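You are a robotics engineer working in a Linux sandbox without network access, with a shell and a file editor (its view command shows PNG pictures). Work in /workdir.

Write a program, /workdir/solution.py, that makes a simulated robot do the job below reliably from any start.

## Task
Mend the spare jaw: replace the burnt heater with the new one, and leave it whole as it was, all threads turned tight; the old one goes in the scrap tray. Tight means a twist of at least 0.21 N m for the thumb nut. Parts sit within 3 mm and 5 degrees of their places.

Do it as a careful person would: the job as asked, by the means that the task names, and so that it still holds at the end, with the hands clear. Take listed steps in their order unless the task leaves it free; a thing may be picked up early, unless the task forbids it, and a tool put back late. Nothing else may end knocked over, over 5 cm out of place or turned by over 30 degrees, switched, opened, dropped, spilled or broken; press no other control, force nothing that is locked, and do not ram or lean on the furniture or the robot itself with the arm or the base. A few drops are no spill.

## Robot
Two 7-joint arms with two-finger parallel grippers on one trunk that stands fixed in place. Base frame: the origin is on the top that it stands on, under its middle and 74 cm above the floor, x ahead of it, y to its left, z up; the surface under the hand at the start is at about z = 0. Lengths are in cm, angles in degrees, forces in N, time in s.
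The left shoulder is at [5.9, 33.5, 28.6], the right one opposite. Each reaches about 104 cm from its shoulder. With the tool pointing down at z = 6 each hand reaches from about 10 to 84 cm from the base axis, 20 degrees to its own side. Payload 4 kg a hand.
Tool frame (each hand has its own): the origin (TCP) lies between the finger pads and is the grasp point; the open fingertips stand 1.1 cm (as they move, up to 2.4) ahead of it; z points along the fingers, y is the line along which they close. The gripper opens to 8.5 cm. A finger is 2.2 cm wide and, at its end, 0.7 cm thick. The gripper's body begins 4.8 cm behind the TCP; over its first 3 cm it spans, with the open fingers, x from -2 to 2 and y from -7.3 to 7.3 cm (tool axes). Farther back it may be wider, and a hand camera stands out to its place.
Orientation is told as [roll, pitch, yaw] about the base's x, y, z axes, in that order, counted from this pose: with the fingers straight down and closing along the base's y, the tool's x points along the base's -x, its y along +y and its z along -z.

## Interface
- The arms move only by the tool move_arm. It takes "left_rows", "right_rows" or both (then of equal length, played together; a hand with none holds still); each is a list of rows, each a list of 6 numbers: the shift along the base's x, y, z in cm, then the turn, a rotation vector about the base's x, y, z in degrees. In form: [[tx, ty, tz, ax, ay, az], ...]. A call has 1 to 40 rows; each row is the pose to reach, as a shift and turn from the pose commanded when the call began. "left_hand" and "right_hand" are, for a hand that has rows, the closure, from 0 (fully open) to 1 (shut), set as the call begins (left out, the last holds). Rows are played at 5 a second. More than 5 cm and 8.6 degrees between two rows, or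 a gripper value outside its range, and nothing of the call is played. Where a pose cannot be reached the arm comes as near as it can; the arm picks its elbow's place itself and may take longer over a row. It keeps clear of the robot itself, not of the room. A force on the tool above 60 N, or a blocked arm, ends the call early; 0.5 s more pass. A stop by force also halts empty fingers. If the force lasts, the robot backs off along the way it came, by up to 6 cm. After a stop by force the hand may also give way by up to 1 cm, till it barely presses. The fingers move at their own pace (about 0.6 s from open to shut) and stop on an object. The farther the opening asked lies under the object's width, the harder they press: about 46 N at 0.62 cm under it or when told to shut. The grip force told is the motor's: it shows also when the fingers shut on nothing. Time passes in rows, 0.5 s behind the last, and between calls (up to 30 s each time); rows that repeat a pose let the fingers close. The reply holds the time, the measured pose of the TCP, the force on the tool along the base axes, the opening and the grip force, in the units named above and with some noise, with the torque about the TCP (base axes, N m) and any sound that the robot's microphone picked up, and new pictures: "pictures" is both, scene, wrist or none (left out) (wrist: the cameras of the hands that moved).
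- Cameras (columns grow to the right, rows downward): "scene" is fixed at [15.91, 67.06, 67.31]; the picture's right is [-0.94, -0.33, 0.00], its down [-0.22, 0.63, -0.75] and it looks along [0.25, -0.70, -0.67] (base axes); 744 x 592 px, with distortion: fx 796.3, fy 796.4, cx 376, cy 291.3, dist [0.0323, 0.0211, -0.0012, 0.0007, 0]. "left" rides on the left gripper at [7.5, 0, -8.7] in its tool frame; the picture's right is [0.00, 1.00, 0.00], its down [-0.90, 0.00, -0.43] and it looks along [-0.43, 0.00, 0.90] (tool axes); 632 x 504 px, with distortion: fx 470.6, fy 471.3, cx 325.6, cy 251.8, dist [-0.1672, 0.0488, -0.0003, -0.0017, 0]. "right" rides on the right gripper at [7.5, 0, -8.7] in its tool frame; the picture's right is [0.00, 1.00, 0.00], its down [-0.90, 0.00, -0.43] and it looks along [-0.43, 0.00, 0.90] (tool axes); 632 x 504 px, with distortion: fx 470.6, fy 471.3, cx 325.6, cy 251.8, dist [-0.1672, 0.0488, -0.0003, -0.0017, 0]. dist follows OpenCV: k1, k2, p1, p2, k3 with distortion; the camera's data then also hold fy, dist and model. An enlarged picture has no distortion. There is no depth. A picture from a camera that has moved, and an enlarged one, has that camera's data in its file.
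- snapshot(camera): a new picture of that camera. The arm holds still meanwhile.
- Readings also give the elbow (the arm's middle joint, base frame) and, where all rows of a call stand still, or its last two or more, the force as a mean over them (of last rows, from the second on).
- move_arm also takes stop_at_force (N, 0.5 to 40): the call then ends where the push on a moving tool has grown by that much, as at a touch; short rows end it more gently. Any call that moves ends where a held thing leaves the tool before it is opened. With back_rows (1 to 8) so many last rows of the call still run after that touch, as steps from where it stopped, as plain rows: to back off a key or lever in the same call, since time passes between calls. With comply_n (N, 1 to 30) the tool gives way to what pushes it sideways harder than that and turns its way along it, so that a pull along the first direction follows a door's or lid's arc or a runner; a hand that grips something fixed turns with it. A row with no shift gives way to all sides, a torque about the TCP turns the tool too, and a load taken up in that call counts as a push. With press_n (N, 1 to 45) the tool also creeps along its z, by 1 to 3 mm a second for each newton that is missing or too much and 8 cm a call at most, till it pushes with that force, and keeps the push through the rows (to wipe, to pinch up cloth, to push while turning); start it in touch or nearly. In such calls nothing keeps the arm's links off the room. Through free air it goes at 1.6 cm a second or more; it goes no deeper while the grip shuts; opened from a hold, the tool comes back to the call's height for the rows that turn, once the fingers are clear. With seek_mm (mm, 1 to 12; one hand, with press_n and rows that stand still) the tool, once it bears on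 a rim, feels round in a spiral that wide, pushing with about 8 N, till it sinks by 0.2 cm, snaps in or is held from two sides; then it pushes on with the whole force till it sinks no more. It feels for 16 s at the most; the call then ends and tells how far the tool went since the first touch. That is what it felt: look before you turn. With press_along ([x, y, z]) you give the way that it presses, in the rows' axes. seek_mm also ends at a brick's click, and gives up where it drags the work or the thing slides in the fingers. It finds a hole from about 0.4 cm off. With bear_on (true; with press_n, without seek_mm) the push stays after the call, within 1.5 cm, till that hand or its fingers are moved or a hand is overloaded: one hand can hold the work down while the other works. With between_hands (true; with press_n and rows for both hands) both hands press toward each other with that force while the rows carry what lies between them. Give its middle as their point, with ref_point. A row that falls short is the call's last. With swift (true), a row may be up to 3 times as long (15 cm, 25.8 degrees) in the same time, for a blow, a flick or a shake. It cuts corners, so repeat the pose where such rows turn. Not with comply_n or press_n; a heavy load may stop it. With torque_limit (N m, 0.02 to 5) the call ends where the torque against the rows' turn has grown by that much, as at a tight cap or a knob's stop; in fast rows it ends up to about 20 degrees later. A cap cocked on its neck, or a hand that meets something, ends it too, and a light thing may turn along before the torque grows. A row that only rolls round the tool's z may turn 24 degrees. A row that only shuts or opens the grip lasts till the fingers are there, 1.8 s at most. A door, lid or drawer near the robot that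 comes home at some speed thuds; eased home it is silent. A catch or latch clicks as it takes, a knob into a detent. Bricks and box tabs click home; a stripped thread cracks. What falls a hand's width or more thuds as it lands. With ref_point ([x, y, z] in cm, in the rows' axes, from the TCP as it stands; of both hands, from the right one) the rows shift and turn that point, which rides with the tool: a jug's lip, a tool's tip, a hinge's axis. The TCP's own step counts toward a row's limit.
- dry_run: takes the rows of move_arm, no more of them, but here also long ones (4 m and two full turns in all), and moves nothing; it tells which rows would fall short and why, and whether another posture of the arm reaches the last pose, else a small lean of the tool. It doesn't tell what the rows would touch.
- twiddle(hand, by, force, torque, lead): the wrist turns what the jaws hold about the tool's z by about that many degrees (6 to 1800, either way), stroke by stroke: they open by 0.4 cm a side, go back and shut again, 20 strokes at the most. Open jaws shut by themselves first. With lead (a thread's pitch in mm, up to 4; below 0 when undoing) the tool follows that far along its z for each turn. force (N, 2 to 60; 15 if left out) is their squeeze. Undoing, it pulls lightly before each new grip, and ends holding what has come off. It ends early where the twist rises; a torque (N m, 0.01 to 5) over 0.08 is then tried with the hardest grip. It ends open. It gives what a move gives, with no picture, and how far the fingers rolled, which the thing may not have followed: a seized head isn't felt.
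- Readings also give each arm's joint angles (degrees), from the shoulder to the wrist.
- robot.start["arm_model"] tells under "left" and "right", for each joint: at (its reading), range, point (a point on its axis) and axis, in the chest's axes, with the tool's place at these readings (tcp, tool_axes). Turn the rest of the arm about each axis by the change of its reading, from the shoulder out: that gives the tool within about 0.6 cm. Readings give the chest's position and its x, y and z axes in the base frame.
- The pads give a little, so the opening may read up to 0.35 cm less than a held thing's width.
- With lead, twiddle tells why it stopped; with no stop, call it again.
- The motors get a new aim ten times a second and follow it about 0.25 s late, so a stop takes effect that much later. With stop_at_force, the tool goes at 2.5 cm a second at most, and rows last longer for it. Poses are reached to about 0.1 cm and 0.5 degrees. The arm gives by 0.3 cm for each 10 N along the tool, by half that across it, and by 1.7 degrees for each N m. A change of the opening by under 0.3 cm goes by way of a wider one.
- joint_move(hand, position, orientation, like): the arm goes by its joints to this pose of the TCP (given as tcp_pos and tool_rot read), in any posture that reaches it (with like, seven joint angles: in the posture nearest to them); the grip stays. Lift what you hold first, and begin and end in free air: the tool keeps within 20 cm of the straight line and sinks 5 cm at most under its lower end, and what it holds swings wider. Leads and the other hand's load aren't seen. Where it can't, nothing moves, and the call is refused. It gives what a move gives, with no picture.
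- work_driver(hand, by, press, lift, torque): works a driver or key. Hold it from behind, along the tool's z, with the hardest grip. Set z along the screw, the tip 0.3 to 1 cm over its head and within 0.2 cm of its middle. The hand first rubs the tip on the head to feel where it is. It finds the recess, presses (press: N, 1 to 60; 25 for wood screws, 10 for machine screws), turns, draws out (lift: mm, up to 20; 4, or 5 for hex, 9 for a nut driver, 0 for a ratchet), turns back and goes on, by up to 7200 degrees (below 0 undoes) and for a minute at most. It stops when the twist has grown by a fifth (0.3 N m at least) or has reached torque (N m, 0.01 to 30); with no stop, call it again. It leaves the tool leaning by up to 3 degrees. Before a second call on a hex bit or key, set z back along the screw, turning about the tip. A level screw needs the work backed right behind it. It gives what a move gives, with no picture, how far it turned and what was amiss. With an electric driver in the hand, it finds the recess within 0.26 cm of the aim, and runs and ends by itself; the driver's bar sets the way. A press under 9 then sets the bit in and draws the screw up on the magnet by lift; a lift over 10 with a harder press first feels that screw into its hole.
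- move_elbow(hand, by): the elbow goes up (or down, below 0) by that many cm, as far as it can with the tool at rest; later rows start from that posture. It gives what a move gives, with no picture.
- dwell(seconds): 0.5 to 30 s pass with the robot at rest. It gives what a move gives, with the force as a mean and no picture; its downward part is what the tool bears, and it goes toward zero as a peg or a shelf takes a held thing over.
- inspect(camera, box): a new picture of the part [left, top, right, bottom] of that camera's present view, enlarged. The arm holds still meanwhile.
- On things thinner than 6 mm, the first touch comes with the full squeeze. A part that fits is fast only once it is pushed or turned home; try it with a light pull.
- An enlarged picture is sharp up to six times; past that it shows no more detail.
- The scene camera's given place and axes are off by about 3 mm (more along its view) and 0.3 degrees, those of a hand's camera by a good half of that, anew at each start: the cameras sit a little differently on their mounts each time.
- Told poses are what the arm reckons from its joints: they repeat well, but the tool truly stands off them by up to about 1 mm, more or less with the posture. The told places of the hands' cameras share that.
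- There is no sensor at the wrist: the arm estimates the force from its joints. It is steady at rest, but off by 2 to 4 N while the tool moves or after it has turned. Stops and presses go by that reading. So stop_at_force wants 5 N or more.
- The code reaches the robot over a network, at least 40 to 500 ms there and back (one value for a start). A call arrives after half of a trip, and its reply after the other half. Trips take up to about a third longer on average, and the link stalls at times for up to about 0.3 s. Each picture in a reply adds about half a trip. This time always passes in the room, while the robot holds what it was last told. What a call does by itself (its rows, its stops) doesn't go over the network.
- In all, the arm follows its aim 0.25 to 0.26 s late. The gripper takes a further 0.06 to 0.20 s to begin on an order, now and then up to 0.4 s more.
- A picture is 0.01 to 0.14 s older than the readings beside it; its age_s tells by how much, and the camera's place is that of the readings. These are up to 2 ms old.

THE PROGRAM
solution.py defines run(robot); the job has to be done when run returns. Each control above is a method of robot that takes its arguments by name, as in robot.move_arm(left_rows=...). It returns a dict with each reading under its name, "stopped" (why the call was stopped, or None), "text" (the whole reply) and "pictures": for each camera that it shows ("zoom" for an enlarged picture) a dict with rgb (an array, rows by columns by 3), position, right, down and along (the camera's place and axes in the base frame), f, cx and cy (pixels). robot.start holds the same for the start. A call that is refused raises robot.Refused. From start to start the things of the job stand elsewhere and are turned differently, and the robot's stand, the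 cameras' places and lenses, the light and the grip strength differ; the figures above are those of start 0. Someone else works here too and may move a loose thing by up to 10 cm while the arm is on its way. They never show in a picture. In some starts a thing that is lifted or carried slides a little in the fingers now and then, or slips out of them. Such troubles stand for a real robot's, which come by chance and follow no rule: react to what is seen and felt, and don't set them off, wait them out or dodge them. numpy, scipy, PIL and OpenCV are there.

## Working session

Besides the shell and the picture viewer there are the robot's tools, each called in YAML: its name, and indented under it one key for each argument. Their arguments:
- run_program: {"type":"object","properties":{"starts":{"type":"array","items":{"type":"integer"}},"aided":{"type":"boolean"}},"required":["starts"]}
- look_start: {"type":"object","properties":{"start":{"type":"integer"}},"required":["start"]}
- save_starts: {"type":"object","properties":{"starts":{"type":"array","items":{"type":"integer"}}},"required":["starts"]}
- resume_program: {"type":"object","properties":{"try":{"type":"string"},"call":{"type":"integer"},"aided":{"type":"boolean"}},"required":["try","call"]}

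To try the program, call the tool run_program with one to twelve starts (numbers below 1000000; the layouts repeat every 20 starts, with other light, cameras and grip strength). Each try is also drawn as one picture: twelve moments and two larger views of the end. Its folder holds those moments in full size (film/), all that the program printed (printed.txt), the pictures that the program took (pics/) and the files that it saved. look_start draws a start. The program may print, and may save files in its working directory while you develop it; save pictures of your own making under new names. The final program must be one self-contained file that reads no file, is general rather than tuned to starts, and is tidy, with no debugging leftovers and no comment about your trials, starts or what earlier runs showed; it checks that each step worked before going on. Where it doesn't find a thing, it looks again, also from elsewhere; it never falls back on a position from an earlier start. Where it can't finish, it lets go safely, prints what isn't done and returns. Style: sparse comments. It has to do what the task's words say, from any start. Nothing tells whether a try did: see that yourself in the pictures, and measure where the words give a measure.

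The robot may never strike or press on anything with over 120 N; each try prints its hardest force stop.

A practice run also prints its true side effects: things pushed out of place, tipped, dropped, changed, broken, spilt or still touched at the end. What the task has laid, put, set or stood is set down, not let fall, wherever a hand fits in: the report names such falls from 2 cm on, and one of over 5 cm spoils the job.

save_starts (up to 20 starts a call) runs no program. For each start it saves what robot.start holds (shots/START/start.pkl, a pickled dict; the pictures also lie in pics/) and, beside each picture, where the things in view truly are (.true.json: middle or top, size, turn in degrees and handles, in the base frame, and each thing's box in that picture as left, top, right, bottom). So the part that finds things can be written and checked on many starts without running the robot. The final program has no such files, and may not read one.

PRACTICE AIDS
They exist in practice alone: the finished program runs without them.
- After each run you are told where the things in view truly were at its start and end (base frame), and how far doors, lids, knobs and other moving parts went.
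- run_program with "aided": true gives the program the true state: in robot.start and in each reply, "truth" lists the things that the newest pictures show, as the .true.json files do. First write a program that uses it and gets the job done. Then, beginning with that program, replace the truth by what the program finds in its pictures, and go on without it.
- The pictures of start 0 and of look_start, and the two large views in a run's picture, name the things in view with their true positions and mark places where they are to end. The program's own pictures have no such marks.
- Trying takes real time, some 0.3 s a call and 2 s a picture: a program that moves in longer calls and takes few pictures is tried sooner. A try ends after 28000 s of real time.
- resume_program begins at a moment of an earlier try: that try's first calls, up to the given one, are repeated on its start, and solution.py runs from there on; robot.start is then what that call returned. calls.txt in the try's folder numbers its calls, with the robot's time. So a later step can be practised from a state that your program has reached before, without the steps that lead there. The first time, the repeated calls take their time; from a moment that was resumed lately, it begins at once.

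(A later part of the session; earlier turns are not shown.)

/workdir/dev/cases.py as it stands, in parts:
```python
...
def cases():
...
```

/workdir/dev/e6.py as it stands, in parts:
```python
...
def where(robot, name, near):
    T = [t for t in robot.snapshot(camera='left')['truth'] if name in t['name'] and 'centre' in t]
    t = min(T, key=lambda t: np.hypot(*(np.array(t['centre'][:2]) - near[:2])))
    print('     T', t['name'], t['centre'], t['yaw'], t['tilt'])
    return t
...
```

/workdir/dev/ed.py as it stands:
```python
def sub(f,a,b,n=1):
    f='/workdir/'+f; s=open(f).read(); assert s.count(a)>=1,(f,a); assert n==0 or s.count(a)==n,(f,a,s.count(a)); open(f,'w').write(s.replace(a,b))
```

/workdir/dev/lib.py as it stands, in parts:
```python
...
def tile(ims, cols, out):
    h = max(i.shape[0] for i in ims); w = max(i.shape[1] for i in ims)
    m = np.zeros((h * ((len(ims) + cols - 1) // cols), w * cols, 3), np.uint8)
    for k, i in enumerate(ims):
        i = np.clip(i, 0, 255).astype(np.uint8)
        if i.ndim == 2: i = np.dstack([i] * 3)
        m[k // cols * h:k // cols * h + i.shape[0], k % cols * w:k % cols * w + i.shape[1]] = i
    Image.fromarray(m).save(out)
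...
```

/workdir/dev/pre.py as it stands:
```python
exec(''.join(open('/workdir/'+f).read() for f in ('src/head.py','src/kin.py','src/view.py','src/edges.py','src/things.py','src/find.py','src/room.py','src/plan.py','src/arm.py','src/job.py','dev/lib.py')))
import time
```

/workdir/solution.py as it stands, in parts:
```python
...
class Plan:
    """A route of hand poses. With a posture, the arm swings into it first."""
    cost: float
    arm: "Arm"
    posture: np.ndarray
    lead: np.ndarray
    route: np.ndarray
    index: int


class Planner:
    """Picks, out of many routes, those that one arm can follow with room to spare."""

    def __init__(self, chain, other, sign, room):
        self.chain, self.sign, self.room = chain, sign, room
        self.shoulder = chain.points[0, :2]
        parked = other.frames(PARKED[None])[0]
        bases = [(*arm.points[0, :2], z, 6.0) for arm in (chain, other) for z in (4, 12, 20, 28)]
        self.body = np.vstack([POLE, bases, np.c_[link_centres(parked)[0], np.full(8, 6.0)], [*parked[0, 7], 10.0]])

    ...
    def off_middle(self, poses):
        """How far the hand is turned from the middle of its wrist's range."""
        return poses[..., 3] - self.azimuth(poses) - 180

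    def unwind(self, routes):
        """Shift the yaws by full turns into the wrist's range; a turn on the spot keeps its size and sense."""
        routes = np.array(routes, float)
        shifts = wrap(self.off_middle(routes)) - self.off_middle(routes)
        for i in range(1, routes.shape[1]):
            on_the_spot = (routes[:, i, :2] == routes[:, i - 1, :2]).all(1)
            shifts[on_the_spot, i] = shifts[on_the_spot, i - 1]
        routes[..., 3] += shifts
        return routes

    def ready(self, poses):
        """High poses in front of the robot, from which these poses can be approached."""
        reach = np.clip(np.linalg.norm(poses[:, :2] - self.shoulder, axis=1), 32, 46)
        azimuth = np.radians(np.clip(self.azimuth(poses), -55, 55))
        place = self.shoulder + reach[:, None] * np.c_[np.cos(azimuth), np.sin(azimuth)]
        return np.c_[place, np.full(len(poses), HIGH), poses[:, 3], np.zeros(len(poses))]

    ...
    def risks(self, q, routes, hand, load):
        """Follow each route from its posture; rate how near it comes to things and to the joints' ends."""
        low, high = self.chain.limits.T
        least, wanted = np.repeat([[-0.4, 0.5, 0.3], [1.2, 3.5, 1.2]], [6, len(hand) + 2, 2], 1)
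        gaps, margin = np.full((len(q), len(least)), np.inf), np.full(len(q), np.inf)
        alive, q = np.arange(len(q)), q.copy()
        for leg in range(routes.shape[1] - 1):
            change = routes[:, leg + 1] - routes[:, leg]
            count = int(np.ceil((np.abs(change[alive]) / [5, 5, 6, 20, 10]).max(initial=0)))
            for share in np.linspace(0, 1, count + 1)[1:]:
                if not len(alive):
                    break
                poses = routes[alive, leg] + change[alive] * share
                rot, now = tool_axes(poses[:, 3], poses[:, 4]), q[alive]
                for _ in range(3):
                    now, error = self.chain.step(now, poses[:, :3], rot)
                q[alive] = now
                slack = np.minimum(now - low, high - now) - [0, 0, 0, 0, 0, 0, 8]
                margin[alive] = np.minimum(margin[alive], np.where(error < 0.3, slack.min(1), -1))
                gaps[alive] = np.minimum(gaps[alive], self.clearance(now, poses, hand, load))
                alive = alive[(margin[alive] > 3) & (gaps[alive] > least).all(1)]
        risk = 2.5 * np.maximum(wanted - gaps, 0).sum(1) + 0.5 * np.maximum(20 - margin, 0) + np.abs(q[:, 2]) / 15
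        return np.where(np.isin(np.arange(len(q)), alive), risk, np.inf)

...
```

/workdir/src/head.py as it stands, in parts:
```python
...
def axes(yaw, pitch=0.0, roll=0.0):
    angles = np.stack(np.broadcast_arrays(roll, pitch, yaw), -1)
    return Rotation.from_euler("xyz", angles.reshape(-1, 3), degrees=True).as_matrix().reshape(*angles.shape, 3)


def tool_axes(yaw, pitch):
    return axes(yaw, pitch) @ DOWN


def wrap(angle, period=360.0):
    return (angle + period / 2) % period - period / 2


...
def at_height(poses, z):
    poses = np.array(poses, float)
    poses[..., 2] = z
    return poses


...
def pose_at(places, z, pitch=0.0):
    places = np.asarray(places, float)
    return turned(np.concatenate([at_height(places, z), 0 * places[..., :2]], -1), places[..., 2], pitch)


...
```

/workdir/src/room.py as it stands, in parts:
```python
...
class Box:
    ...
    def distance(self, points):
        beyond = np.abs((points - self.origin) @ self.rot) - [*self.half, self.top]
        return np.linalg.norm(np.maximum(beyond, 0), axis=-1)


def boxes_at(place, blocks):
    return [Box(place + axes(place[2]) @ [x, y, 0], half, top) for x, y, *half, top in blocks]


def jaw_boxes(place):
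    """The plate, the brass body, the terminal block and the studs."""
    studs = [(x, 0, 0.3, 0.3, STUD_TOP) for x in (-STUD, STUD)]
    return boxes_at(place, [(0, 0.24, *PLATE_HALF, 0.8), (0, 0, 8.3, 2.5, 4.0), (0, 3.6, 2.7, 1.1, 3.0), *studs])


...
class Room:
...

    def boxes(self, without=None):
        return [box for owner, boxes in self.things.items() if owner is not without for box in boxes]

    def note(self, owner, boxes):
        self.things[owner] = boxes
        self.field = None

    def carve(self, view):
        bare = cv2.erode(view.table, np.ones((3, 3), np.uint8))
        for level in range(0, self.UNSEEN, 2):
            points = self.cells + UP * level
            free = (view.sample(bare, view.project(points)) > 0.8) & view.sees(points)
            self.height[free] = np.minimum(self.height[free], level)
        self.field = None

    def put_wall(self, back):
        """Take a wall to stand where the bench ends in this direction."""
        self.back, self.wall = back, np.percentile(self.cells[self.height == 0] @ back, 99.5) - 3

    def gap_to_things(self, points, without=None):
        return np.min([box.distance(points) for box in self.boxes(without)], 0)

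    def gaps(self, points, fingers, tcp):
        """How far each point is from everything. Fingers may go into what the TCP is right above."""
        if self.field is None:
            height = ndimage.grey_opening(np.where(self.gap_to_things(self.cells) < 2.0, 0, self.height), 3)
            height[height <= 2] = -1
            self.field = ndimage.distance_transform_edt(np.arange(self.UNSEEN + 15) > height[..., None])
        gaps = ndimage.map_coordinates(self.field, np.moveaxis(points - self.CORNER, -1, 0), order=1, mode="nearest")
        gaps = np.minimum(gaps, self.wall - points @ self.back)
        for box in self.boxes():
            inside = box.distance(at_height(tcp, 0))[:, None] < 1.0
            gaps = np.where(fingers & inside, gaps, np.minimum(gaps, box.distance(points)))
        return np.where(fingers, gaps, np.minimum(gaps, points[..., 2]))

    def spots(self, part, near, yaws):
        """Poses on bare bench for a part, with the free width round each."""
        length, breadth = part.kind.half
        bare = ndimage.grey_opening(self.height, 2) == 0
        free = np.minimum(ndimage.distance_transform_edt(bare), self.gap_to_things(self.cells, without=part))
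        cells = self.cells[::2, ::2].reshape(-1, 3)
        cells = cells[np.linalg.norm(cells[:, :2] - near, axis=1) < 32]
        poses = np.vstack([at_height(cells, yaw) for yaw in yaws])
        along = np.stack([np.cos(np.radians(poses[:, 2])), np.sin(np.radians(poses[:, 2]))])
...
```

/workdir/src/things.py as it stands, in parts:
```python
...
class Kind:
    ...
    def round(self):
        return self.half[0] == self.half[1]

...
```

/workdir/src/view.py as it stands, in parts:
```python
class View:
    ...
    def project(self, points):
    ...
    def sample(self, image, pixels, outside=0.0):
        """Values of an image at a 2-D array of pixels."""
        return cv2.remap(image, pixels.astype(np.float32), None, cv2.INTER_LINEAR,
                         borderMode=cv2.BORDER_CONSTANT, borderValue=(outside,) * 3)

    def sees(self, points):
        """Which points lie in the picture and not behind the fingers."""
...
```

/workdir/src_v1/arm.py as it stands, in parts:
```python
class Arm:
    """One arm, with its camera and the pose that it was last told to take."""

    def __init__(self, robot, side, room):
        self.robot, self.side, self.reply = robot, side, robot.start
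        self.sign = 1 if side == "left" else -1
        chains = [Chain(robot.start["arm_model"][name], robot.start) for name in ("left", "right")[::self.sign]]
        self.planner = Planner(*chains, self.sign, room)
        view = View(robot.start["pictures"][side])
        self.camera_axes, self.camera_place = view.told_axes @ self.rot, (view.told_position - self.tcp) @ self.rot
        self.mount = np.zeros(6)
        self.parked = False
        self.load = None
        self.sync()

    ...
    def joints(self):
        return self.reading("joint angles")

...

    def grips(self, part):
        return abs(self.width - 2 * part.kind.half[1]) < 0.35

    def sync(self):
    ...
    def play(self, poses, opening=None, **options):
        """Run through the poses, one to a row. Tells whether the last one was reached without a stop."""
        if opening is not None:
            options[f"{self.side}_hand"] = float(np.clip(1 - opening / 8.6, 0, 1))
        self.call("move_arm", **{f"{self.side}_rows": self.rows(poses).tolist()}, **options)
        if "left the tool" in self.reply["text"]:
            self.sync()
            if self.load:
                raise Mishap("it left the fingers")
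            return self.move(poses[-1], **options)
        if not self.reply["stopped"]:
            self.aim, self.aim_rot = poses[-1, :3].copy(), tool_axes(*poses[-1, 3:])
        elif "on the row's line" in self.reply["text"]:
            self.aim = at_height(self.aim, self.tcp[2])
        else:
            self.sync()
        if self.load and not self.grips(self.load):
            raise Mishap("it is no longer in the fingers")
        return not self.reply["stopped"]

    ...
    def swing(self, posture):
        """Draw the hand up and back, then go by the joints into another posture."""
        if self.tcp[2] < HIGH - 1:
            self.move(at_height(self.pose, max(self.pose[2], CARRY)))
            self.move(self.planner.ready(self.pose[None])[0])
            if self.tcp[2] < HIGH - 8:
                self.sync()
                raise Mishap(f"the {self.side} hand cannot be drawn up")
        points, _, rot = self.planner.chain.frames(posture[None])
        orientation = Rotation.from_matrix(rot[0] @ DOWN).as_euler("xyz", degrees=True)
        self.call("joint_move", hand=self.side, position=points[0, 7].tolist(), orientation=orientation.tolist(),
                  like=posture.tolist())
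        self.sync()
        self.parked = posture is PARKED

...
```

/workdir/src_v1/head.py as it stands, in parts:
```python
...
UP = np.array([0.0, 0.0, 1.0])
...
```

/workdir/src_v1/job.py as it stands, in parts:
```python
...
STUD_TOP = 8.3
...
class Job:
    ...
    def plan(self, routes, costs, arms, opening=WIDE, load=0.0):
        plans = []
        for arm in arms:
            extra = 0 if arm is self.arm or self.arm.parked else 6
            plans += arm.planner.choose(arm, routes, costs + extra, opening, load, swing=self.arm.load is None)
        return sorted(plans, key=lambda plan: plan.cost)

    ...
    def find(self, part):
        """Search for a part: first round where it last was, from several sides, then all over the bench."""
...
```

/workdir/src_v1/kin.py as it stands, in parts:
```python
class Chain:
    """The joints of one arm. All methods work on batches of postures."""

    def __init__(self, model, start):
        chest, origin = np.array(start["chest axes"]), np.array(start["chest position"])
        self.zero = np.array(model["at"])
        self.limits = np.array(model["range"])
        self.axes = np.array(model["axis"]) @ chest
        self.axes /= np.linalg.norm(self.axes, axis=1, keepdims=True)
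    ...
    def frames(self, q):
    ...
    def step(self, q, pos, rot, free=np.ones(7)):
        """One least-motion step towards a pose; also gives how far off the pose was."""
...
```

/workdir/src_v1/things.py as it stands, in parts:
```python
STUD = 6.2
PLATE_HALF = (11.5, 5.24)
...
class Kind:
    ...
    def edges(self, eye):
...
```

```bash
cd /workdir && grep -h TIGHT runs/014_*/log.txt | cut -c1-170; echo; grep -h " tw " runs/014_*/log.txt | sed -E "s/ j \[[^]]*\]//; s/ F \[[^]]*\]//" | cut -c1-330 | awk 'NR%3==1' | head -14; echo; grep -h -A2 "left the tool" runs/014_*/log.txt | sed -E "s/ j \[[^]]*\]//; s/ F \[[^]]*\]//" | cut -c1-220
```

```text
TIGHT -28.0 -30.0 -31.0 34.9 , [0.0, 0.0, 1.0]] fingers rolled: 1.0 strokes: 2 stopped: the twist at the wrist rose to the torque asked for
TIGHT 87.0 87.0 87.0 34.6 , [0.0, 0.0, 1.0]] fingers rolled: 1.0 strokes: 2 stopped: the twist at the wrist rose to the torque asked for
TIGHT 61.0 58.0 55.0 39.8  tilt: [8.7, 68.8] fingers rolled: 1.0 strokes: 2 stopped: the twist at the wrist rose to the torque asked for
TIGHT 86.0 85.0 82.0 39.5  tilt: [8.7, 68.8] fingers rolled: 1.0 strokes: 2 stopped: the twist at the wrist rose to the torque asked for
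TIGHT 108.0 106.0 106.0 43.1 , -0.0, 28.57] chest axes: [[1.0, 0.0, 0.0], [0.0, 1.0, 0.0], [0.0, 0.0, 1.0]] fingers rolled: 45.0 strokes: 1
TIGHT 95.0 94.0 94.0 42.4 , [0.0, 0.0, 1.0]] fingers rolled: 1.0 strokes: 2 stopped: the twist at the wrist rose to the torque asked for
TIGHT -100.0 -103.0 -103.0 44.3 , [0.0, 0.0, 1.0]] fingers rolled: 1.0 strokes: 2 stopped: the twist at the wrist rose to the torque asked for
TIGHT -103.0 -105.0 -106.0 43.5 , [0.0, 0.0, 1.0]] fingers rolled: 1.0 strokes: 2 stopped: the twist at the wrist rose to the torque asked for
TIGHT 145.0 141.0 141.0 39.6 , 0.02, 28.59] chest axes: [[1.0, 0.0, 0.0], [0.0, 1.0, 0.0], [0.0, 0.0, 1.0]] fingers rolled: 45.0 strokes: 2
TIGHT 54.0 54.0 54.0 39.2 , [0.0, 0.0, 1.0]] fingers rolled: 1.0 strokes: 2 stopped: the twist at the wrist rose to the torque asked for
TIGHT 2.0 -1.0 -2.0 39.7 , [0.0, 0.0, 1.0]] fingers rolled: 1.0 strokes: 2 stopped: the twist at the wrist rose to the torque asked for
TIGHT 24.0 21.0 20.0 39.9 , [0.0, 0.0, 1.0]] fingers rolled: 1.0 strokes: 2 stopped: the twist at the wrist rose to the torque asked for
TIGHT -105.0 -107.0 -109.0 42.9 , [0.0, 0.0, 1.0]] fingers rolled: 1.0 strokes: 2 stopped: the twist at the wrist rose to the torque asked for
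TIGHT 34.0 28.0 28.0 42.5 , [0.0, 0.0, 1.0]] fingers rolled: 6.0 strokes: 2 stopped: the twist at the wrist rose to the torque asked for
TIGHT -97.0 -100.0 -102.0 46.8 , [0.0, 0.0, 1.0]] fingers rolled: 2.0 strokes: 2 stopped: the twist at the wrist rose to the torque asked for
TIGHT -94.0 -94.0 -95.0 46.6 , [0.0, 0.0, 1.0]] fingers rolled: 0.0 strokes: 2 stopped: the twist at the wrist rose to the torque asked for

#355 t813 tw r 0 {'by': 90, 'force': 30, 'lead': 1.25, 'torque': 0.35} [31.68, 1.3, 9.89] [0.0, 0.0, -147.5] Mz -0.19 w 4.2 !! fingers rolled: 1.0 | strokes: 2 | stopped: the twist at the wrist rose to the torque asked for
#426 t1012 tw r 0 {'by': 45, 'force': 30, 'lead': 1.25, 'torque': 0.35} [31.59, -11.18, 9.9] [0.2, 0.0, -155.9] Mz -0.1 w 4.2 !! fingers rolled: 1.0 | strokes: 2 | stopped: the twist at the wrist rose to the torque asked for
#294 t679 tw l 0 {'by': 90, 'force': 30, 'lead': 1.25, 'torque': 0.35} [31.47, 6.21, 10.24] [-0.1, -0.1, -56.7] Mz 0.27 w 4.37 !! head pan, tilt: [8.7, 68.8] | fingers rolled: 90.0 | strokes: 2
#310 t751 tw l 0 {'by': 45, 'force': 30, 'lead': 1.25, 'torque': 0.35} [31.53, 6.21, 9.97] [-0.1, 0.1, 28.6] Mz 0.08 w 4.2 !! head pan, tilt: [8.7, 68.8] | fingers rolled: 1.0 | strokes: 2 | stopped: the twist at the wrist rose to the torque asked for
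#353 t848 tw l 0 {'by': 90, 'force': 30, 'lead': 1.25, 'torque': 0.35} [31.52, -6.2, 10.45] [0.0, -0.1, 0.2] Mz 0.3 w 4.37 !! head pan, tilt: [8.7, 68.8] | fingers rolled: 90.0 | strokes: 2
#374 t931 tw l 0 {'by': 90, 'force': 30, 'lead': 1.25, 'torque': 0.35} [31.5, -6.22, 10.1] [0.1, 0.0, 17.8] Mz 0.31 w 4.37 !! head pan, tilt: [8.7, 68.8] | fingers rolled: 90.0 | strokes: 2
#328 t787 tw r 0 {'by': 90, 'force': 30, 'lead': 1.25, 'torque': 0.35} [48.8, -3.52, 9.86] [0.0, 0.0, -133.1] Mz -0.06 w 4.19 !! fingers rolled: 2.0 | strokes: 2 | stopped: the twist at the wrist rose to the torque asked for
#397 t984 tw r 0 {'by': 45, 'force': 30, 'lead': 1.25, 'torque': 0.35} [61.27, -3.5, 9.9] [0.0, 0.0, -147.8] Mz -0.06 w 4.19 !! fingers rolled: 1.0 | strokes: 2 | stopped: the twist at the wrist rose to the torque asked for
#289 t689 tw r 0 {'by': 90, 'force': 30, 'lead': 1.25, 'torque': 0.35} [26.57, 11.19, 10.34] [-0.2, -0.1, 137.0] Mz 0.25 w 4.23 !! fingers rolled: 90.0 | strokes: 2
#311 t783 tw r 0 {'by': 45, 'force': 30, 'lead': 1.25, 'torque': 0.35} [26.57, 11.23, 9.94] [0.0, 0.3, 166.4] Mz 0.09 w 4.2 !! fingers rolled: 1.0 | strokes: 2 | stopped: the twist at the wrist rose to the torque asked for
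#356 t883 tw r 0 {'by': 90, 'force': 30, 'lead': 1.25, 'torque': 0.35} [26.63, -1.13, 10.45] [-0.1, -0.1, -174.6] Mz 0.43 w 4.2 !! fingers rolled: 90.0 | strokes: 2
#380 t970 tw r 0 {'by': 90, 'force': 30, 'lead': 1.25, 'torque': 0.35} [26.66, -1.23, 10.01] [0.0, 0.0, 153.6] Mz 0.34 w 4.23 !! fingers rolled: 90.0 | strokes: 2
#335 t755 tw l 0 {'by': 90, 'force': 30, 'lead': 1.25, 'torque': 0.35} [21.5, -3.76, 9.87] [0.0, 0.1, 145.8] Mz -0.06 w 4.19 !! fingers rolled: 1.0 | strokes: 2 | stopped: the twist at the wrist rose to the torque asked for
#408 t964 tw l 0 {'by': 90, 'force': 30, 'lead': 1.25, 'torque': 0.35} [21.48, -16.2, 9.87] [0.0, 0.1, -158.1] Mz 0.04 w 4.19 !! fingers rolled: 1.0 | strokes: 2 | stopped: the twist at the wrist rose to the torque asked for

#277 t612 mo r 8  [24.29, 5.92, 12.58] [-0.2, -0.1, -93.7] Mz 0.0 w 0.0 !! stopped in row 8 (right hand): the held thing left the tool; the commanded pose is now the measured one
crimp bar: it left the fingers
#278 t614 mo r 1 {'t_hand': 0.86} [24.1, 6.06, 12.6] [-0.2, -0.1, -93.7] Mz 0.1 w 1.22 
--
#284 t681 mo l 8  [20.02, -0.64, 12.55] [0.4, -0.1, -158.4] Mz -0.21 w 0.0 !! heard: thud | stopped in row 7 (left hand): the held thing left the tool; the commanded pose is now the measured one
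thumb nut: it left the fingers
#285 t682 mo l 1 {'t_hand': 0.86} [19.92, -0.76, 12.53] [0.0, -0.3, -158.5] Mz -0.16 w 1.2 
```

```bash
cd /workdir && for d in runs/014_start300 runs/014_start304 runs/014_start317; do grep -n -B4 " tw " $d/log.txt | grep -v snap | sed -E "s/ j \[[^]]*\]//; s/ F \[[^]]*\]//" | cut -c1-260 | head -7; echo; done; grep -h " tw " runs/014_*/log.txt | grep -o "!!.*" | sed -E 's/[0-9.]+/N/g' | sort | uniq -c
```

```text
556-#351 t792 mo r 16 {'_limit': 0.25} [31.51, 1.17, 9.94] [0.1, 0.0, 123.9] Mz -0.21 w 2.88 
557-#352 t797 mo r 19 {'t_hand': 0.56} [31.59, 1.19, 9.96] [0.3, 0.1, -59.8] Mz 0.08 w 3.76 
558-#353 t798 mo r 1 {'t_hand': 1.0} [31.5, 1.17, 9.94] [0.2, 0.0, -60.0] Mz 0.08 w 2.88 
559-#354 t801 mo r 16 {'_limit': 0.25} [31.65, 1.29, 9.9] [0.1, 0.1, -145.9] Mz -0.48 w 2.79 !! stopped in row 9 (right hand): the torque grew by the amount asked; the commanded pose is now the measured one
560:#355 t813 tw r 0 {'by': 90, 'force': 30, 'lead': 1.25, 'torque': 0.35} [31.68, 1.3, 9.89] [0.0, 0.0, -147.5] Mz -0.19 w 4.2 !! fingers rolled: 1.0 | strokes: 2 | stopped: the twist at the wrist rose to the torque asked for
562:#357 t825 tw r 0 {'by': 45, 'force': 30, 'lead': 1.25, 'torque': 0.35} [31.69, 1.29, 9.87] [0.0, 0.0, -149.2] Mz -0.29 w 4.2 !! fingers rolled: 1.0 | strokes: 2 | stopped: the twist at the wrist rose to the torque asked for
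--

481-#324 t767 mo r 16 {'_limit': 0.25} [48.85, -3.48, 9.94] [0.1, 0.0, 124.3] Mz 0.1 w 2.84 
482-#325 t771 mo r 19 {'t_hand': 0.56} [48.8, -3.48, 9.94] [0.3, -0.2, -59.4] Mz 0.17 w 3.73 
483-#326 t773 mo r 1 {'t_hand': 1.0} [48.83, -3.45, 9.94] [0.3, -0.2, -59.6] Mz 0.17 w 2.81 
484-#327 t775 mo r 16 {'_limit': 0.25} [48.79, -3.53, 9.88] [0.1, 0.1, -128.9] Mz -0.39 w 2.81 !! stopped in row 8 (right hand): the torque grew by the amount asked; the commanded pose is now the measured one
485:#328 t787 tw r 0 {'by': 90, 'force': 30, 'lead': 1.25, 'torque': 0.35} [48.8, -3.52, 9.86] [0.0, 0.0, -133.1] Mz -0.06 w 4.19 !! fingers rolled: 2.0 | strokes: 2 | stopped: the twist at the wrist rose to the torque asked for
487:#330 t794 tw r 0 {'by': 45, 'force': 30, 'lead': 1.25, 'torque': 0.35} [48.78, -3.48, 9.83] [-0.3, 0.0, -177.9] Mz -0.31 w 4.28 !! fingers rolled: 45.0 | strokes: 1
--

504-#331 t735 mo l 16 {'_limit': 0.25} [21.51, -3.78, 9.99] [0.0, -0.1, 34.5] Mz 0.03 w 2.82 
505-#332 t740 mo l 19 {'t_hand': 0.56} [21.49, -3.79, 9.91] [0.0, 0.0, -149.4] Mz 0.01 w 3.81 
506-#333 t741 mo l 1 {'t_hand': 1.0} [21.5, -3.79, 9.91] [0.1, 0.0, -149.3] Mz 0.02 w 2.82 
507-#334 t743 mo l 16 {'_limit': 0.25} [21.49, -3.76, 9.89] [0.1, 0.1, 153.6] Mz -0.18 w 2.82 !! stopped in row 6 (left hand): the torque grew by the amount asked; the commanded pose is now the measured one
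508:#335 t755 tw l 0 {'by': 90, 'force': 30, 'lead': 1.25, 'torque': 0.35} [21.5, -3.76, 9.87] [0.0, 0.1, 145.8] Mz -0.06 w 4.19 !! fingers rolled: 1.0 | strokes: 2 | stopped: the twist at the wrist rose to the torque asked for
510:#337 t769 tw l 0 {'by': 45, 'force': 30, 'lead': 1.25, 'torque': 0.35} [21.52, -3.76, 9.84] [-0.1, 0.2, 95.6] Mz -0.02 w 4.29 !! fingers rolled: 45.0 | strokes: 2
--

     48 !! fingers rolled: N | strokes: N
     26 !! fingers rolled: N | strokes: N | stopped: the twist at the wrist rose to the torque asked for
     10 !! head pan, tilt: [N, N] | fingers rolled: N | strokes: N
      4 !! head pan, tilt: [N, N] | fingers rolled: N | strokes: N | stopped: the twist at the wrist rose to the torque asked for
```

```bash
cd /workdir && cat dev/e7.py; cat runs/021_start502/printed.txt | cut -c1-200; grep -h "DROP" runs/018_*/log.txt runs/019_*/log.txt | sed -E 's/DROP //' | awk '{print}' | cut -c1-150 | sort | awk 'NR%2==0' | head -70
```

```text
def _work(self, steps):
    views = self.survey()
    heater = Part(HEATER, self.jaw, self.jaw.copy(), LOST, 0.0)
    any(self.sight(heater, view, (35, 0), 50) for view in views[::-1])
    self.choose_main(heater); self.measure_jaw(); heater.home = self.jaw
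    for pitch in (-36, -48, -60, 60, 72, 84):
        opts = np.array([[x, y, 0, yaw, pitch] for x in (16, 20, 36, 42) for y in (-16, -10, 16, 24, 30) for yaw in range(0, 360, 30)], float)
        opts = opts[self.room.gap_to_things(at_height(opts[:, :3], 0)) > 4]
        routes = np.stack([at_height(opts, 16), at_height(opts, 7)], 1)
        plan = self.approach(self.plan(routes, np.zeros(len(routes)), self.arms, 3.0), 3.0)
        if not plan: print('PITCH', pitch, 'no plan'); continue
        self.arm.go(plan.route[1])
        z = self.arm.lower(0.5, 0.2, 7)
        print('PITCH', pitch, 'stopped at', z, 'fingers would at', TIP * np.cos(np.radians(pitch)) + 1.1 * abs(np.sin(np.radians(pitch))), _f(plan.route[1]))
        self.robot.snapshot(camera='scene')
        self.arm.go(plan.route[0])
    steps.clear()
Job.work = _work
The jaw is mended. | CPU 28 | []
burnt heater from [26.54, 5.45, 12.6, 270.02, -11.97] to [([26.7, 5.0, 4.6], -89.0, 29)]
burnt heater from [31.35, -23.19, 12.6, 270.0, 0.01] to [([31.4, -29.6, 1.3], 91.0, 180)]
burnt heater from [31.63, -3.76, 12.6, 270.0, 0.01] to [([40.8, -4.3, 0.8], -93.0, 90)]
burnt heater from [31.69, -28.34, 12.6, 269.99, 0.01] to [([31.0, -28.4, 1.3], -90.0, 0)]
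crimp bar from [24.21, -5.33, 12.6, 69.96, 0.03] to [([23.0, -4.6, 1.0], -77.0, 0)]
crimp bar from [30.94, 5.01, 12.6, 247.34, 0.02] to [([28.2, 6.1, 5.7], -169.0, 57)]
crimp bar from [31.16, -0.22, 12.6, 245.45, 0.01] to [([38.1, -2.0, 1.5], -127.0, 90)]
crimp bar from [31.48, -2.61, 12.6, 270.52, 0.01] to [([35.7, -5.3, 1.0], -139.0, 0)]
crimp bar from [32.64, 15.56, 12.6, 200.24, -0.04] to [([31.1, 19.2, 1.0], -175.0, 0)]
crimp bar from [34.13, 12.28, 12.6, 303.84, 0.01] to [([34.4, 12.4, 1.5], -56.0, 20)]
new heater from [20.22, 15.48, 12.59, 266.32, 0.02] to [([20.2, 15.5, 0.8], 86.0, 0)]
new heater from [26.49, 5.18, 12.6, 269.97, -0.0] to [([26.8, 5.1, 6.8], -90.0, 0)]
new heater from [27.52, 0.93, 12.6, 253.31, 0.02] to [([18.8, 2.1, 0.8], -86.0, 0)]
new heater from [28.74, 4.58, 12.61, 253.47, 0.03] to [([21.0, 18.5, 0.8], -25.0, 90)]
new heater from [29.24, 5.93, 12.6, 292.71, 0.0] to [([19.3, 2.8, 0.8], -140.0, 0)]
new heater from [31.34, -3.48, 12.6, 273.3, 0.0] to [([45.7, -9.6, 0.8], -117.0, 90)]
new heater from [32.04, 9.64, 12.6, 122.94, 0.03] to [([31.1, 16.2, 0.8], -52.0, 180)]
new heater from [39.61, 15.87, 12.6, 321.78, 0.0] to [([39.7, 15.6, 0.8], 142.0, 90)]
spacer sleeve from [11.41, 11.1, 12.61, 229.41, 0.03] to [([12.3, 7.0, 0.8], -79.0, 0)]
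spacer sleeve from [15.7, -5.48, 12.6, 151.23, -0.0] to [([17.3, -2.7, 0.8], 79.0, 180)]
spacer sleeve from [16.42, 8.8, 12.6, 225.14, 0.04] to [([16.6, 8.6, 0.8], -134.0, 0)]
spacer sleeve from [19.04, 3.85, 12.6, 223.35, -0.02] to []
spacer sleeve from [23.17, 1.07, 12.62, -17.18, -0.03] to [([22.6, 1.4, 0.8], 40.0, 180)]
spacer sleeve from [24.93, 2.08, 12.6, 54.85, 0.0] to [([21.6, 0.1, 0.8], 34.0, 180)]
spacer sleeve from [25.21, 2.78, 12.6, 15.92, 0.02] to [([24.1, -27.0, 1.1], 95.0, 90)]
spacer sleeve from [26.04, -6.13, 12.6, 149.92, -0.01] to [([18.3, -3.8, 0.8], -93.0, 180)]
spacer sleeve from [29.11, -3.41, 12.61, 149.96, 0.04] to [([36.5, -9.4, 0.8], -89.0, 0)]
spacer sleeve from [31.17, 5.94, 12.6, 277.41, 0.03] to [([28.4, 8.6, 1.1], -166.0, 90)]
spacer sleeve from [31.49, 2.7, 12.59, 236.34, -0.02] to [([-2.7, 34.9, 1.1], -33.0, 90), ([31.5, -11.2, 6.6], -90.0, 0)]
spacer sleeve from [32.4, 10.26, 12.6, 182.2, -0.01] to [([31.9, 10.5, 1.6], 67.0, 180)]
spacer sleeve from [32.56, 9.63, 12.6, 269.96, 0.04] to [([33.4, 9.7, 1.6], -84.0, 0)]
spacer sleeve from [34.59, -9.17, 12.6, 126.26, 0.01] to [([43.7, -3.0, 0.8], -94.0, 180)]
spacer sleeve from [48.87, -10.39, 12.6, 133.43, 0.05] to [([57.3, -15.0, 0.8], 137.0, 180)]
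spacer sleeve from [53.23, -9.46, 12.6, 143.18, -0.03] to [([53.2, -24.2, 0.8], 130.0, 180)]
thumb nut from [18.67, 6.43, 12.6, 293.46, -0.01] to [([17.2, 6.3, 0.8], -172.0, 180)]
thumb nut from [20.09, 10.58, 12.6, 342.91, 0.03] to [([20.5, 10.6, 0.9], -11.0, 6)]
thumb nut from [21.01, 1.7, 12.6, 173.64, 0.01] to [([19.5, -5.2, 0.8], -25.0, 0)]
thumb nut from [23.2, 3.3, 12.61, 322.05, -0.0] to [([23.1, 4.5, 0.8], 165.0, 0), ([31.5, -11.2, 8.2], -90.0, 0)]
thumb nut from [23.65, -1.28, 12.6, 154.41, -0.01] to [([22.9, -1.1, 0.8], 1.0, 0)]
thumb nut from [24.74, 0.4, 12.61, 44.37, -0.02] to [([24.8, 0.4, 0.8], 43.0, 0)]
thumb nut from [25.2, 1.55, 12.61, 354.68, 0.08] to [([25.6, -3.8, 1.4], -164.0, 90)]
thumb nut from [25.6, 3.52, 12.61, 340.57, 0.04] to [([15.8, 3.5, 0.8], 174.0, 0), ([31.5, -11.2, 8.2], -90.0, 0)]
thumb nut from [27.58, 9.0, 12.59, 327.44, -0.01] to [([21.6, 9.1, 0.8], 76.0, 180)]
thumb nut from [30.42, 1.43, 12.6, 332.05, 0.0] to [([18.0, 4.6, 0.8], 167.0, 180)]
thumb nut from [31.09, 9.94, 12.6, 278.91, 0.01] to [([19.5, 9.8, 0.8], 89.0, 180)]
thumb nut from [31.89, 8.6, 12.6, 314.98, 0.01] to [([22.8, 33.5, 0.8], 89.0, 0)]
thumb nut from [33.15, 11.6, 12.6, 272.93, -0.03] to [([41.2, 11.6, 0.8], -94.0, 0)]
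thumb nut from [48.88, -12.01, 12.6, 263.0, -0.01] to [([44.3, -11.3, 0.8], 56.0, 180)]
```

```bash
cd /workdir && grep PITCH runs/021_start502/log.txt; cat > /tmp/tc.py <<'E'
exec(''.join(open('/workdir/'+f).read() for f in ('src/head.py','src/kin.py','src/view.py','src/edges.py','src/things.py','src/find.py','src/room.py','dev/lib.py','dev/cases.py')))
for i,c in enumerate(cases()):
    J=c['jaw']; l=(c['centre']-at_height(J,0))@axes(J[2]); print(i,c['run'],c['name'],l.round(1),'yaw',round(wrap(c['yaw']-J[2])),'tilt',c['tilt'])
E
OMP_NUM_THREADS=1 python /tmp/tc.py
```

```text
PITCH -36 stopped at 2.56 fingers would at 2.5477537143028472 [36.0, 24.0, 7.0, 240.0, -36.0]
PITCH -48 stopped at 2.41 fingers would at 2.3899162329684507 [20.0, 24.0, 7.0, 180.0, -48.0]
PITCH -60 stopped at 3.19 fingers would at 2.127627944162883 [20.0, 24.0, 7.0, 180.0, -60.0]
PITCH 60 stopped at 2.14 fingers would at 2.127627944162883 [36.0, 30.0, 7.0, 270.0, 60.0]
PITCH 72 stopped at 2.4 fingers would at 1.7723521047057953 [20.0, 24.0, 7.0, 270.0, 72.0]
PITCH 84 stopped at 4.36 fingers would at 1.3396159735840865 [20.0, 24.0, 7.0, 270.0, 84.0]
0 400 new heater [ 4.5 14.2  0.8] yaw -27 tilt 90
1 400 thumb nut [-7.1 -9.5  1.5] yaw -176 tilt 90
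2 400 spacer sleeve [-39.9 -34.3   1.1] yaw 57 tilt 90
3 400 spacer sleeve [-12.4  -0.8   1.2] yaw 9 tilt 28
4 400 crimp bar [-19.8 -10.1   1. ] yaw -66 tilt 180
5 400 burnt heater [23.4 -0.5  1.3] yaw 0 tilt 0
6 401 crimp bar [ -7.  -19.1   1. ] yaw -2 tilt 180
7 401 burnt heater [13.7 -0.8  2.8] yaw -14 tilt 17
8 402 spacer sleeve [27.  -7.4  1.1] yaw -175 tilt 90
9 402 burnt heater [21.6 -1.4  2.6] yaw 9 tilt 91
10 404 thumb nut [ 6.3 -0.2  8.9] yaw 128 tilt 0
11 404 spacer sleeve [-4.1 -5.1  1.6] yaw 122 tilt 180
12 406 thumb nut [-5.6 -6.   0.9] yaw 79 tilt 6
13 406 crimp bar [ 7.  11.6  1.5] yaw -37 tilt 90
14 406 burnt heater [-0.   0.2  4.6] yaw 1 tilt 29
15 407 new heater [-23.5 -10.5   0.8] yaw 65 tilt 90
16 407 thumb nut [ 4.1 -0.4  7.3] yaw 113 tilt 54
17 407 spacer sleeve [-13.6  -3.1   1.1] yaw -76 tilt 90
18 407 crimp bar [-17.4   2.9   1.5] yaw 34 tilt 20
19 407 burnt heater [24.6 -0.1  1.3] yaw -179 tilt 180
20 408 new heater [-10.8 -12.5   0.8] yaw -20 tilt 90
21 408 spacer sleeve [-9.6  1.8  1.6] yaw 6 tilt 0
22 408 spacer sleeve [-4.  17.7  1.1] yaw -114 tilt 90
23 408 crimp bar [-4.7 -3.3  5.7] yaw -75 tilt 57
24 408 burnt heater [4.4 9.2 0.8] yaw -3 tilt 90
25 412 new heater [0.  0.2 6.8] yaw 0 tilt 0
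26 416 new heater [-0.1 -0.2  6.8] yaw 169 tilt 0
27 419 thumb nut [3.5 0.4 6.8] yaw 121 tilt 0
28 419 spacer sleeve [-10.5   0.3   1.6] yaw 157 tilt 180
29 419 crimp bar [-6.1 -3.4  5.7] yaw -79 tilt 57
30 419 burnt heater [21.5  0.   1.3] yaw -61 tilt 0
31 423 new heater [-10.5   8.3   0.8] yaw -128 tilt 90
32 423 thumb nut [ 8.8 -5.9  1.4] yaw -74 tilt 90
33 423 spacer sleeve [ 11.9 -16.5   1.1] yaw -161 tilt 90
34 423 spacer sleeve [ 4.2 -6.9  1.1] yaw 0 tilt 90
```

```bash
cd /workdir && python - <<'E'
s=open('src/room.py').read()
a=s.index('    def boxes(self, without=None):')
s=s[:a]+'''    def note(self, owner, boxes):
        self.things[owner] = boxes
        self.field = None

    def carve(self, view):
        bare = cv2.erode(view.table, np.ones((3, 3), np.uint8))
        for level in range(0, self.UNSEEN, 2):
            points = self.cells + UP * level
            free = (view.sample(bare, view.project(points)) > 0.8) & view.sees(points)
            self.height[free] = np.minimum(self.height[free], level)
        self.field = None

    def put_wall(self, back):
        """Take a wall to stand where the bench ends in this direction."""
        self.back, self.wall = back, np.percentile(self.cells[self.height == 0] @ back, 99.5) - 3

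    def gap_to_things(self, points, without=()):
        boxes = chain(*(boxes for owner, boxes in self.things.items() if owner not in without))
        return np.min([box.distance(points) for box in boxes], 0)

    def gaps(self, points, fingers, floor, spared):
        """How far each point is from everything.

        Points of the fingers may come near the bench, the spared things and whatever is lower than their floor.
        """
        if self.field is None:
            height = ndimage.grey_opening(np.where(self.gap_to_things(self.cells) < 2.0, 0, self.height), 3)
            height[height <= 2] = -1
            self.field = ndimage.distance_transform_edt(np.arange(self.UNSEEN + 15) > height[..., None])
        gaps = ndimage.map_coordinates(self.field, np.moveaxis(points - self.CORNER, -1, 0), order=1, mode="nearest")
        gaps = np.minimum(gaps, self.wall - points @ self.back)
        for owner, boxes in self.things.items():
            for box in boxes:
                rows = points[..., 2].min(1) < box.top + 6
                exempt = fingers & ((floor[rows, None] > box.top) | (owner in spared))
                gaps[rows] = np.where(exempt, gaps[rows], np.minimum(gaps[rows], box.distance(points[rows])))
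        return np.where(fingers, gaps, np.minimum(gaps, points[..., 2]))

    def spots(self, part, near, yaws):
        """Places on bare bench for a part, with the free width round each."""
        length, breadth = part.kind.half[:2]
        bare = ndimage.grey_opening(self.height, 2) == 0
        free = np.minimum(ndimage.distance_transform_edt(bare), self.gap_to_things(self.cells, [part]))
        cells = self.cells[::2, ::2].reshape(-1, 3)
        cells = cells[np.linalg.norm(cells[:, :2] - near, axis=1) < 32]
        places = np.vstack([at_height(cells, yaw) for yaw in yaws])
        along = np.stack([cos(places[:, 2]), sin(places[:, 2])])
        spine = places[:, :2].T[..., None] + along[..., None] * np.linspace(-1, 1, 7) * (length - breadth)
        width = ndimage.map_coordinates(free, spine - self.CORNER[:2, None, None], order=1).min(1) - breadth
        return places[width > 2.5], width[width > 2.5]
'''
s=s.replace('''    """The plate, the brass body, the terminal block and the studs."""
    studs = [(x, 0, 0.3, 0.3, STUD_TOP) for x in (-STUD, STUD)]
    return boxes_at(place, [(0, 0.24, *PLATE_HALF, 0.8), (0, 0, 8.3, 2.5, 4.0), (0, 3.6, 2.7, 1.1, 3.0), *studs])
''','''    """The plate, the brass body and the terminal block."""
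    return boxes_at(place, [(0, 0.24, *PLATE_HALF, 0.8), (0, 0, 8.3, 2.5, 4.0), (0, 3.6, 2.7, 1.1, 3.0)])
''')
open('src/room.py','w').write(s)
E
cat > src/plan.py <<'E'


TIP = 2.35
CARRY = 12.4
HIGH = 38.0
WIDE = 8.6
CAMERA = np.array([7.5, 0.0, -8.8])
PARKED = np.array([0.0, -20.0, 0.0, 75.0, 0.0, 60.0, 90.0])
POLE = np.c_[np.linspace([-0.5, 0, 13], [-22, 0, 92], 20), np.full(20, 3.0)]
SPHERES = [2, 10, 5, 8]
LEAST_GAP = np.repeat([0.0, -0.15, 0.5, 0.5], SPHERES)
WANTED_GAP = np.repeat([1.6, 0.8, 3.5, 3.5], SPHERES)


def hand_spheres(opening, load):
    """Spheres (x, y, z, radius) in the tool's frame: the two ends of the load, the fingers and the body."""
    finger = [(x, 0.35, TIP - 0.4, 0.4) for x in (-0.7, 0.7)] + [(x, 0.7, 0.3, 0.75) for x in (-0.4, 0.4)]
    finger += [(0, 1.2, -1.5, 1.5)]
    fingers = [(x, side * (opening / 2 + y), z, radius) for x, y, z, radius in finger for side in (-1, 1)]
    body = [(0, y, -6.8, 2.4) for y in (-5, 0, 5)] + [(-0.8, 0, -11, 4.6), (7.5, 0, -10.8, 3.0)]
    return np.array([(*end, 0.8) for end in load] + fingers + body)


def link_centres(points):
    return np.concatenate([points[:, 2:7], (points[:, [2, 3, 5]] + points[:, [3, 4, 6]]) / 2], 1)


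@dataclass
class Plan:
    """A route of hand poses. With a posture, the arm swings into it first."""
    cost: float
    arm: "Arm"
    posture: np.ndarray
    route: np.ndarray
    index: int


class Planner:
    """Picks, out of many routes, those that one arm can follow with room to spare."""

    def __init__(self, joints, other, sign, room):
        self.joints, self.sign, self.room = joints, sign, room
        self.shoulder = joints.points[0, :2]
        self.failures = []
        parked = other.frames(PARKED[None])[0]
        bases = [(*arm.points[0, :2], z, 6.0) for arm in (joints, other) for z in (4, 12, 20, 28)]
        self.body = np.vstack([POLE, bases, np.c_[link_centres(parked)[0], np.full(8, 6.0)], [*parked[0, 7], 10.0]])

    def azimuth(self, poses):
        away = poses[..., :2] - self.shoulder
        return np.degrees(np.arctan2(away[..., 1], away[..., 0]))

    def off_middle(self, poses):
        """How far the hand is turned from the middle of its wrist's range."""
        return poses[..., 3] - self.azimuth(poses) - 180

    def unwind(self, routes):
        """Shift the yaws by full turns into the wrist's range; a turn on the spot keeps its size and sense."""
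        routes = np.array(routes, float)
        shifts = wrap(self.off_middle(routes)) - self.off_middle(routes)
        for i in range(1, routes.shape[1]):
            on_the_spot = (routes[:, i, :2] == routes[:, i - 1, :2]).all(1)
            shifts[on_the_spot, i] = shifts[on_the_spot, i - 1]
        routes[..., 3] += shifts
        return routes

    def ready(self, poses):
        """High poses in front of the robot, from which these poses can be approached."""
        reach = np.clip(np.linalg.norm(poses[:, :2] - self.shoulder, axis=1), 32, 46)
        azimuth = np.clip(self.azimuth(poses), -55, 55)
        place = self.shoulder + reach[:, None] * np.c_[cos(azimuth), sin(azimuth)]
        return pose_at(np.c_[place, poses[:, 3]], HIGH)

    def postures(self, poses, swivel):
        q = np.tile([0.0, 30, 0, 90, 0, 60, 0], (len(poses), 1))
        q[:, 0], q[:, 6] = -self.sign * self.azimuth(poses), -self.sign * self.off_middle(poses)
        rot = tool_axes(poses[:, 3], poses[:, 4])
        for share in np.minimum(np.arange(12) / 6, 1):
            q[:, 2] = swivel * share
            q, _ = self.joints.step(q, poses[:, :3], rot, np.array([1.0, 1, 0, 1, 1, 1, 1]))
        return q

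    def clearance(self, q, tcp, rot, hands, spared):
        """The gap round each sphere of the hand and the arm. The load counts only where it is carried."""
        centres = tcp[:, None] + hands[..., :3] @ np.swapaxes(rot, 1, 2)
        centres[:, :2, 2] = np.maximum(centres[:, :2, 2], 10.5)
        centres = np.concatenate([centres, link_centres(self.joints.frames(q)[0])], 1)
        floor = tcp[:, 2] + TIP * rot[:, 2, 2] - 1.1 * np.abs(rot[:, 2, 0])
        to_room = self.room.gaps(centres, LEAST_GAP <= 0, floor, spared)
        to_body = cdist(centres.reshape(-1, 3), self.body[:, :3]) - self.body[:, 3]
        radii = np.r_[hands[0, :, 3], np.full(SPHERES[-1], 5.0)]
        return np.minimum(to_room, to_body.min(1).reshape(len(q), -1)) - radii

    def risks(self, q, routes, hands, spared):
        """Follow each route from its posture; rate how near it comes to things and to the joints' ends."""
        low, high = self.joints.limits.T
        gaps, margin = np.full((len(q), sum(SPHERES)), np.inf), np.full(len(q), np.inf)
        alive, q = np.arange(len(q)), q.copy()
        for leg in range(routes.shape[1] - 1):
            change = routes[:, leg + 1] - routes[:, leg]
            count = int(np.ceil((np.abs(change[alive]) / [5, 5, 5, 20, 10]).max(initial=0)))
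            for share in np.linspace(0, 1, count + 1)[1:]:
                if not len(alive):
                    break
                poses = routes[alive, leg] + change[alive] * share
                tcp, rot, now = poses[:, :3], tool_axes(poses[:, 3], poses[:, 4]), q[alive]
                for _ in range(3):
                    now, error = self.joints.step(now, tcp, rot)
                q[alive] = now
                slack = np.minimum(now - low, high - now) - [0, 0, 0, 0, 0, 0, 8]
                margin[alive] = np.minimum(margin[alive], np.where(error < 0.3, slack.min(1), -1))
                gaps[alive] = np.minimum(gaps[alive], self.clearance(now, tcp, rot, hands[alive], spared))
                alive = alive[(margin[alive] > 3) & (gaps[alive] > LEAST_GAP).all(1)]
        risk = 2.5 * np.maximum(WANTED_GAP - gaps, 0).sum(1) + 0.5 * np.maximum(20 - margin, 0) + np.abs(q[:, 2]) / 15
        return np.where(np.isin(np.arange(len(q)), alive), risk, np.inf)

    def choose(self, arm, routes, costs, hands, spared, size):
        """The best plans for these routes, from where the arm is or, with an empty hand, from a fresh posture.

        The routes are tried in growing batches, the cheapest first; `size` is that of the first batch.
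        """
        routes = self.unwind(routes)
        for pose in self.failures:
            costs = costs + 15 * (np.abs(wrap(routes - pose)) < [1, 1, 1, 20, 8]).all(2).any(1)
        ready, now = self.ready(routes[:, 0]), np.tile(arm.pose, (len(routes), 1))
        entries = [(swivel, ready, ready, 6 + abs(swivel) / 10) for swivel in (0, -40, 40) if not arm.load]
        if not arm.parked:
            entries.append((np.nan, now, at_height(now, max(arm.pose[2], CARRY)), 0))
        swivels = np.repeat([entry[0] for entry in entries], len(routes))
        paths = np.vstack([np.concatenate([np.stack(entry[1:3], 1), routes], 1) for entry in entries])
        effort = np.abs(np.diff(paths, axis=1)) @ [0.03, 0.03, 0.03, 0.012, 0]
        effort = effort.sum(1) + (np.abs(self.off_middle(paths[:, 2:])).max(1) / 105) ** 4
        effort += np.concatenate([costs + entry[3] for entry in entries])

        order, plans = np.argsort(effort)[:4000], []
        while len(order) and not (plans and plans[0].cost < effort[order[0]] + 3 + size / 32):
            batch, order, size = order[:size], order[size:], 2 * size
            fresh = ~np.isnan(swivels[batch])
            q = np.tile(arm.joints, (len(batch), 1))
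            if fresh.any():
                q[fresh] = self.postures(paths[batch[fresh], 0], swivels[batch[fresh]])
            risks = self.risks(q, paths[batch], hands[batch % len(routes)], spared)
            plans += [Plan(effort[i] + risk, arm, posture if anew else None, paths[i, 2:], i % len(routes))
                      for i, risk, posture, anew in zip(batch, risks, q, fresh) if np.isfinite(risk)]
            plans.sort(key=lambda plan: plan.cost)
        return plans
E
sed -i 's/^class Chain:/class Joints:/' src/kin.py
python - <<'E'
exec(open('/workdir/dev/ed.py').read())
sub('src/arm.py','''        chains = [Chain(robot.start["arm_model"][name], robot.start) for name in ("left", "right")[::self.sign]]
        self.planner = Planner(*chains, self.sign, room)''','''        both = [Joints(robot.start["arm_model"][name], robot.start) for name in ("left", "right")[::self.sign]]
        self.planner = Planner(*both, self.sign, room)''')
sub('src/arm.py','self.planner.chain.frames','self.planner.joints.frames')
sub('src/arm.py','''    def grips(self, part):
        return abs(self.width - 2 * part.kind.half[1]) < 0.35
''','''    def grips(self, part, within=0.35):
        return abs(self.width - 2 * part.kind.half[1]) < within
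''')
sub('src/arm.py','if self.load and not self.grips(self.load):','if self.load and not self.grips(self.load, LOOSELY):')
sub('src/arm.py','''

class Arm:''','''

LOOSELY = 1.3


class Arm:''')
E
sed -n 1,16p src/kin.py
```

```text
class Joints:
    """The joints of one arm. All methods work on batches of postures."""

    def __init__(self, model, start):
        chest, origin = np.array(start["chest axes"]), np.array(start["chest position"])
        self.zero = np.array(model["at"])
        self.limits = np.array(model["range"])
        self.axes = np.array(model["axis"]) @ chest
        self.axes /= np.linalg.norm(self.axes, axis=1, keepdims=True)
        self.points = np.array(model["point"] + [model["tcp"]]) @ chest + origin
        self.tool = Rotation.from_matrix((np.array(model["tool_axes"]) @ chest).T).as_matrix()
        self.skew = np.cross(np.eye(3), self.axes[:, None])

    def frames(self, q):
        angles = np.radians(q - self.zero)[:, :, None, None]
        turns = np.eye(3) + np.sin(angles) * self.skew + (1 - np.cos(angles)) * (self.skew @ self.skew)Traceback (most recent call last):
  File "<stdin>", line 12, in <module>
  File "<string>", line 2, in sub
AssertionError: ('/workdir/src/arm.py', '\n\nclass Arm:')
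```

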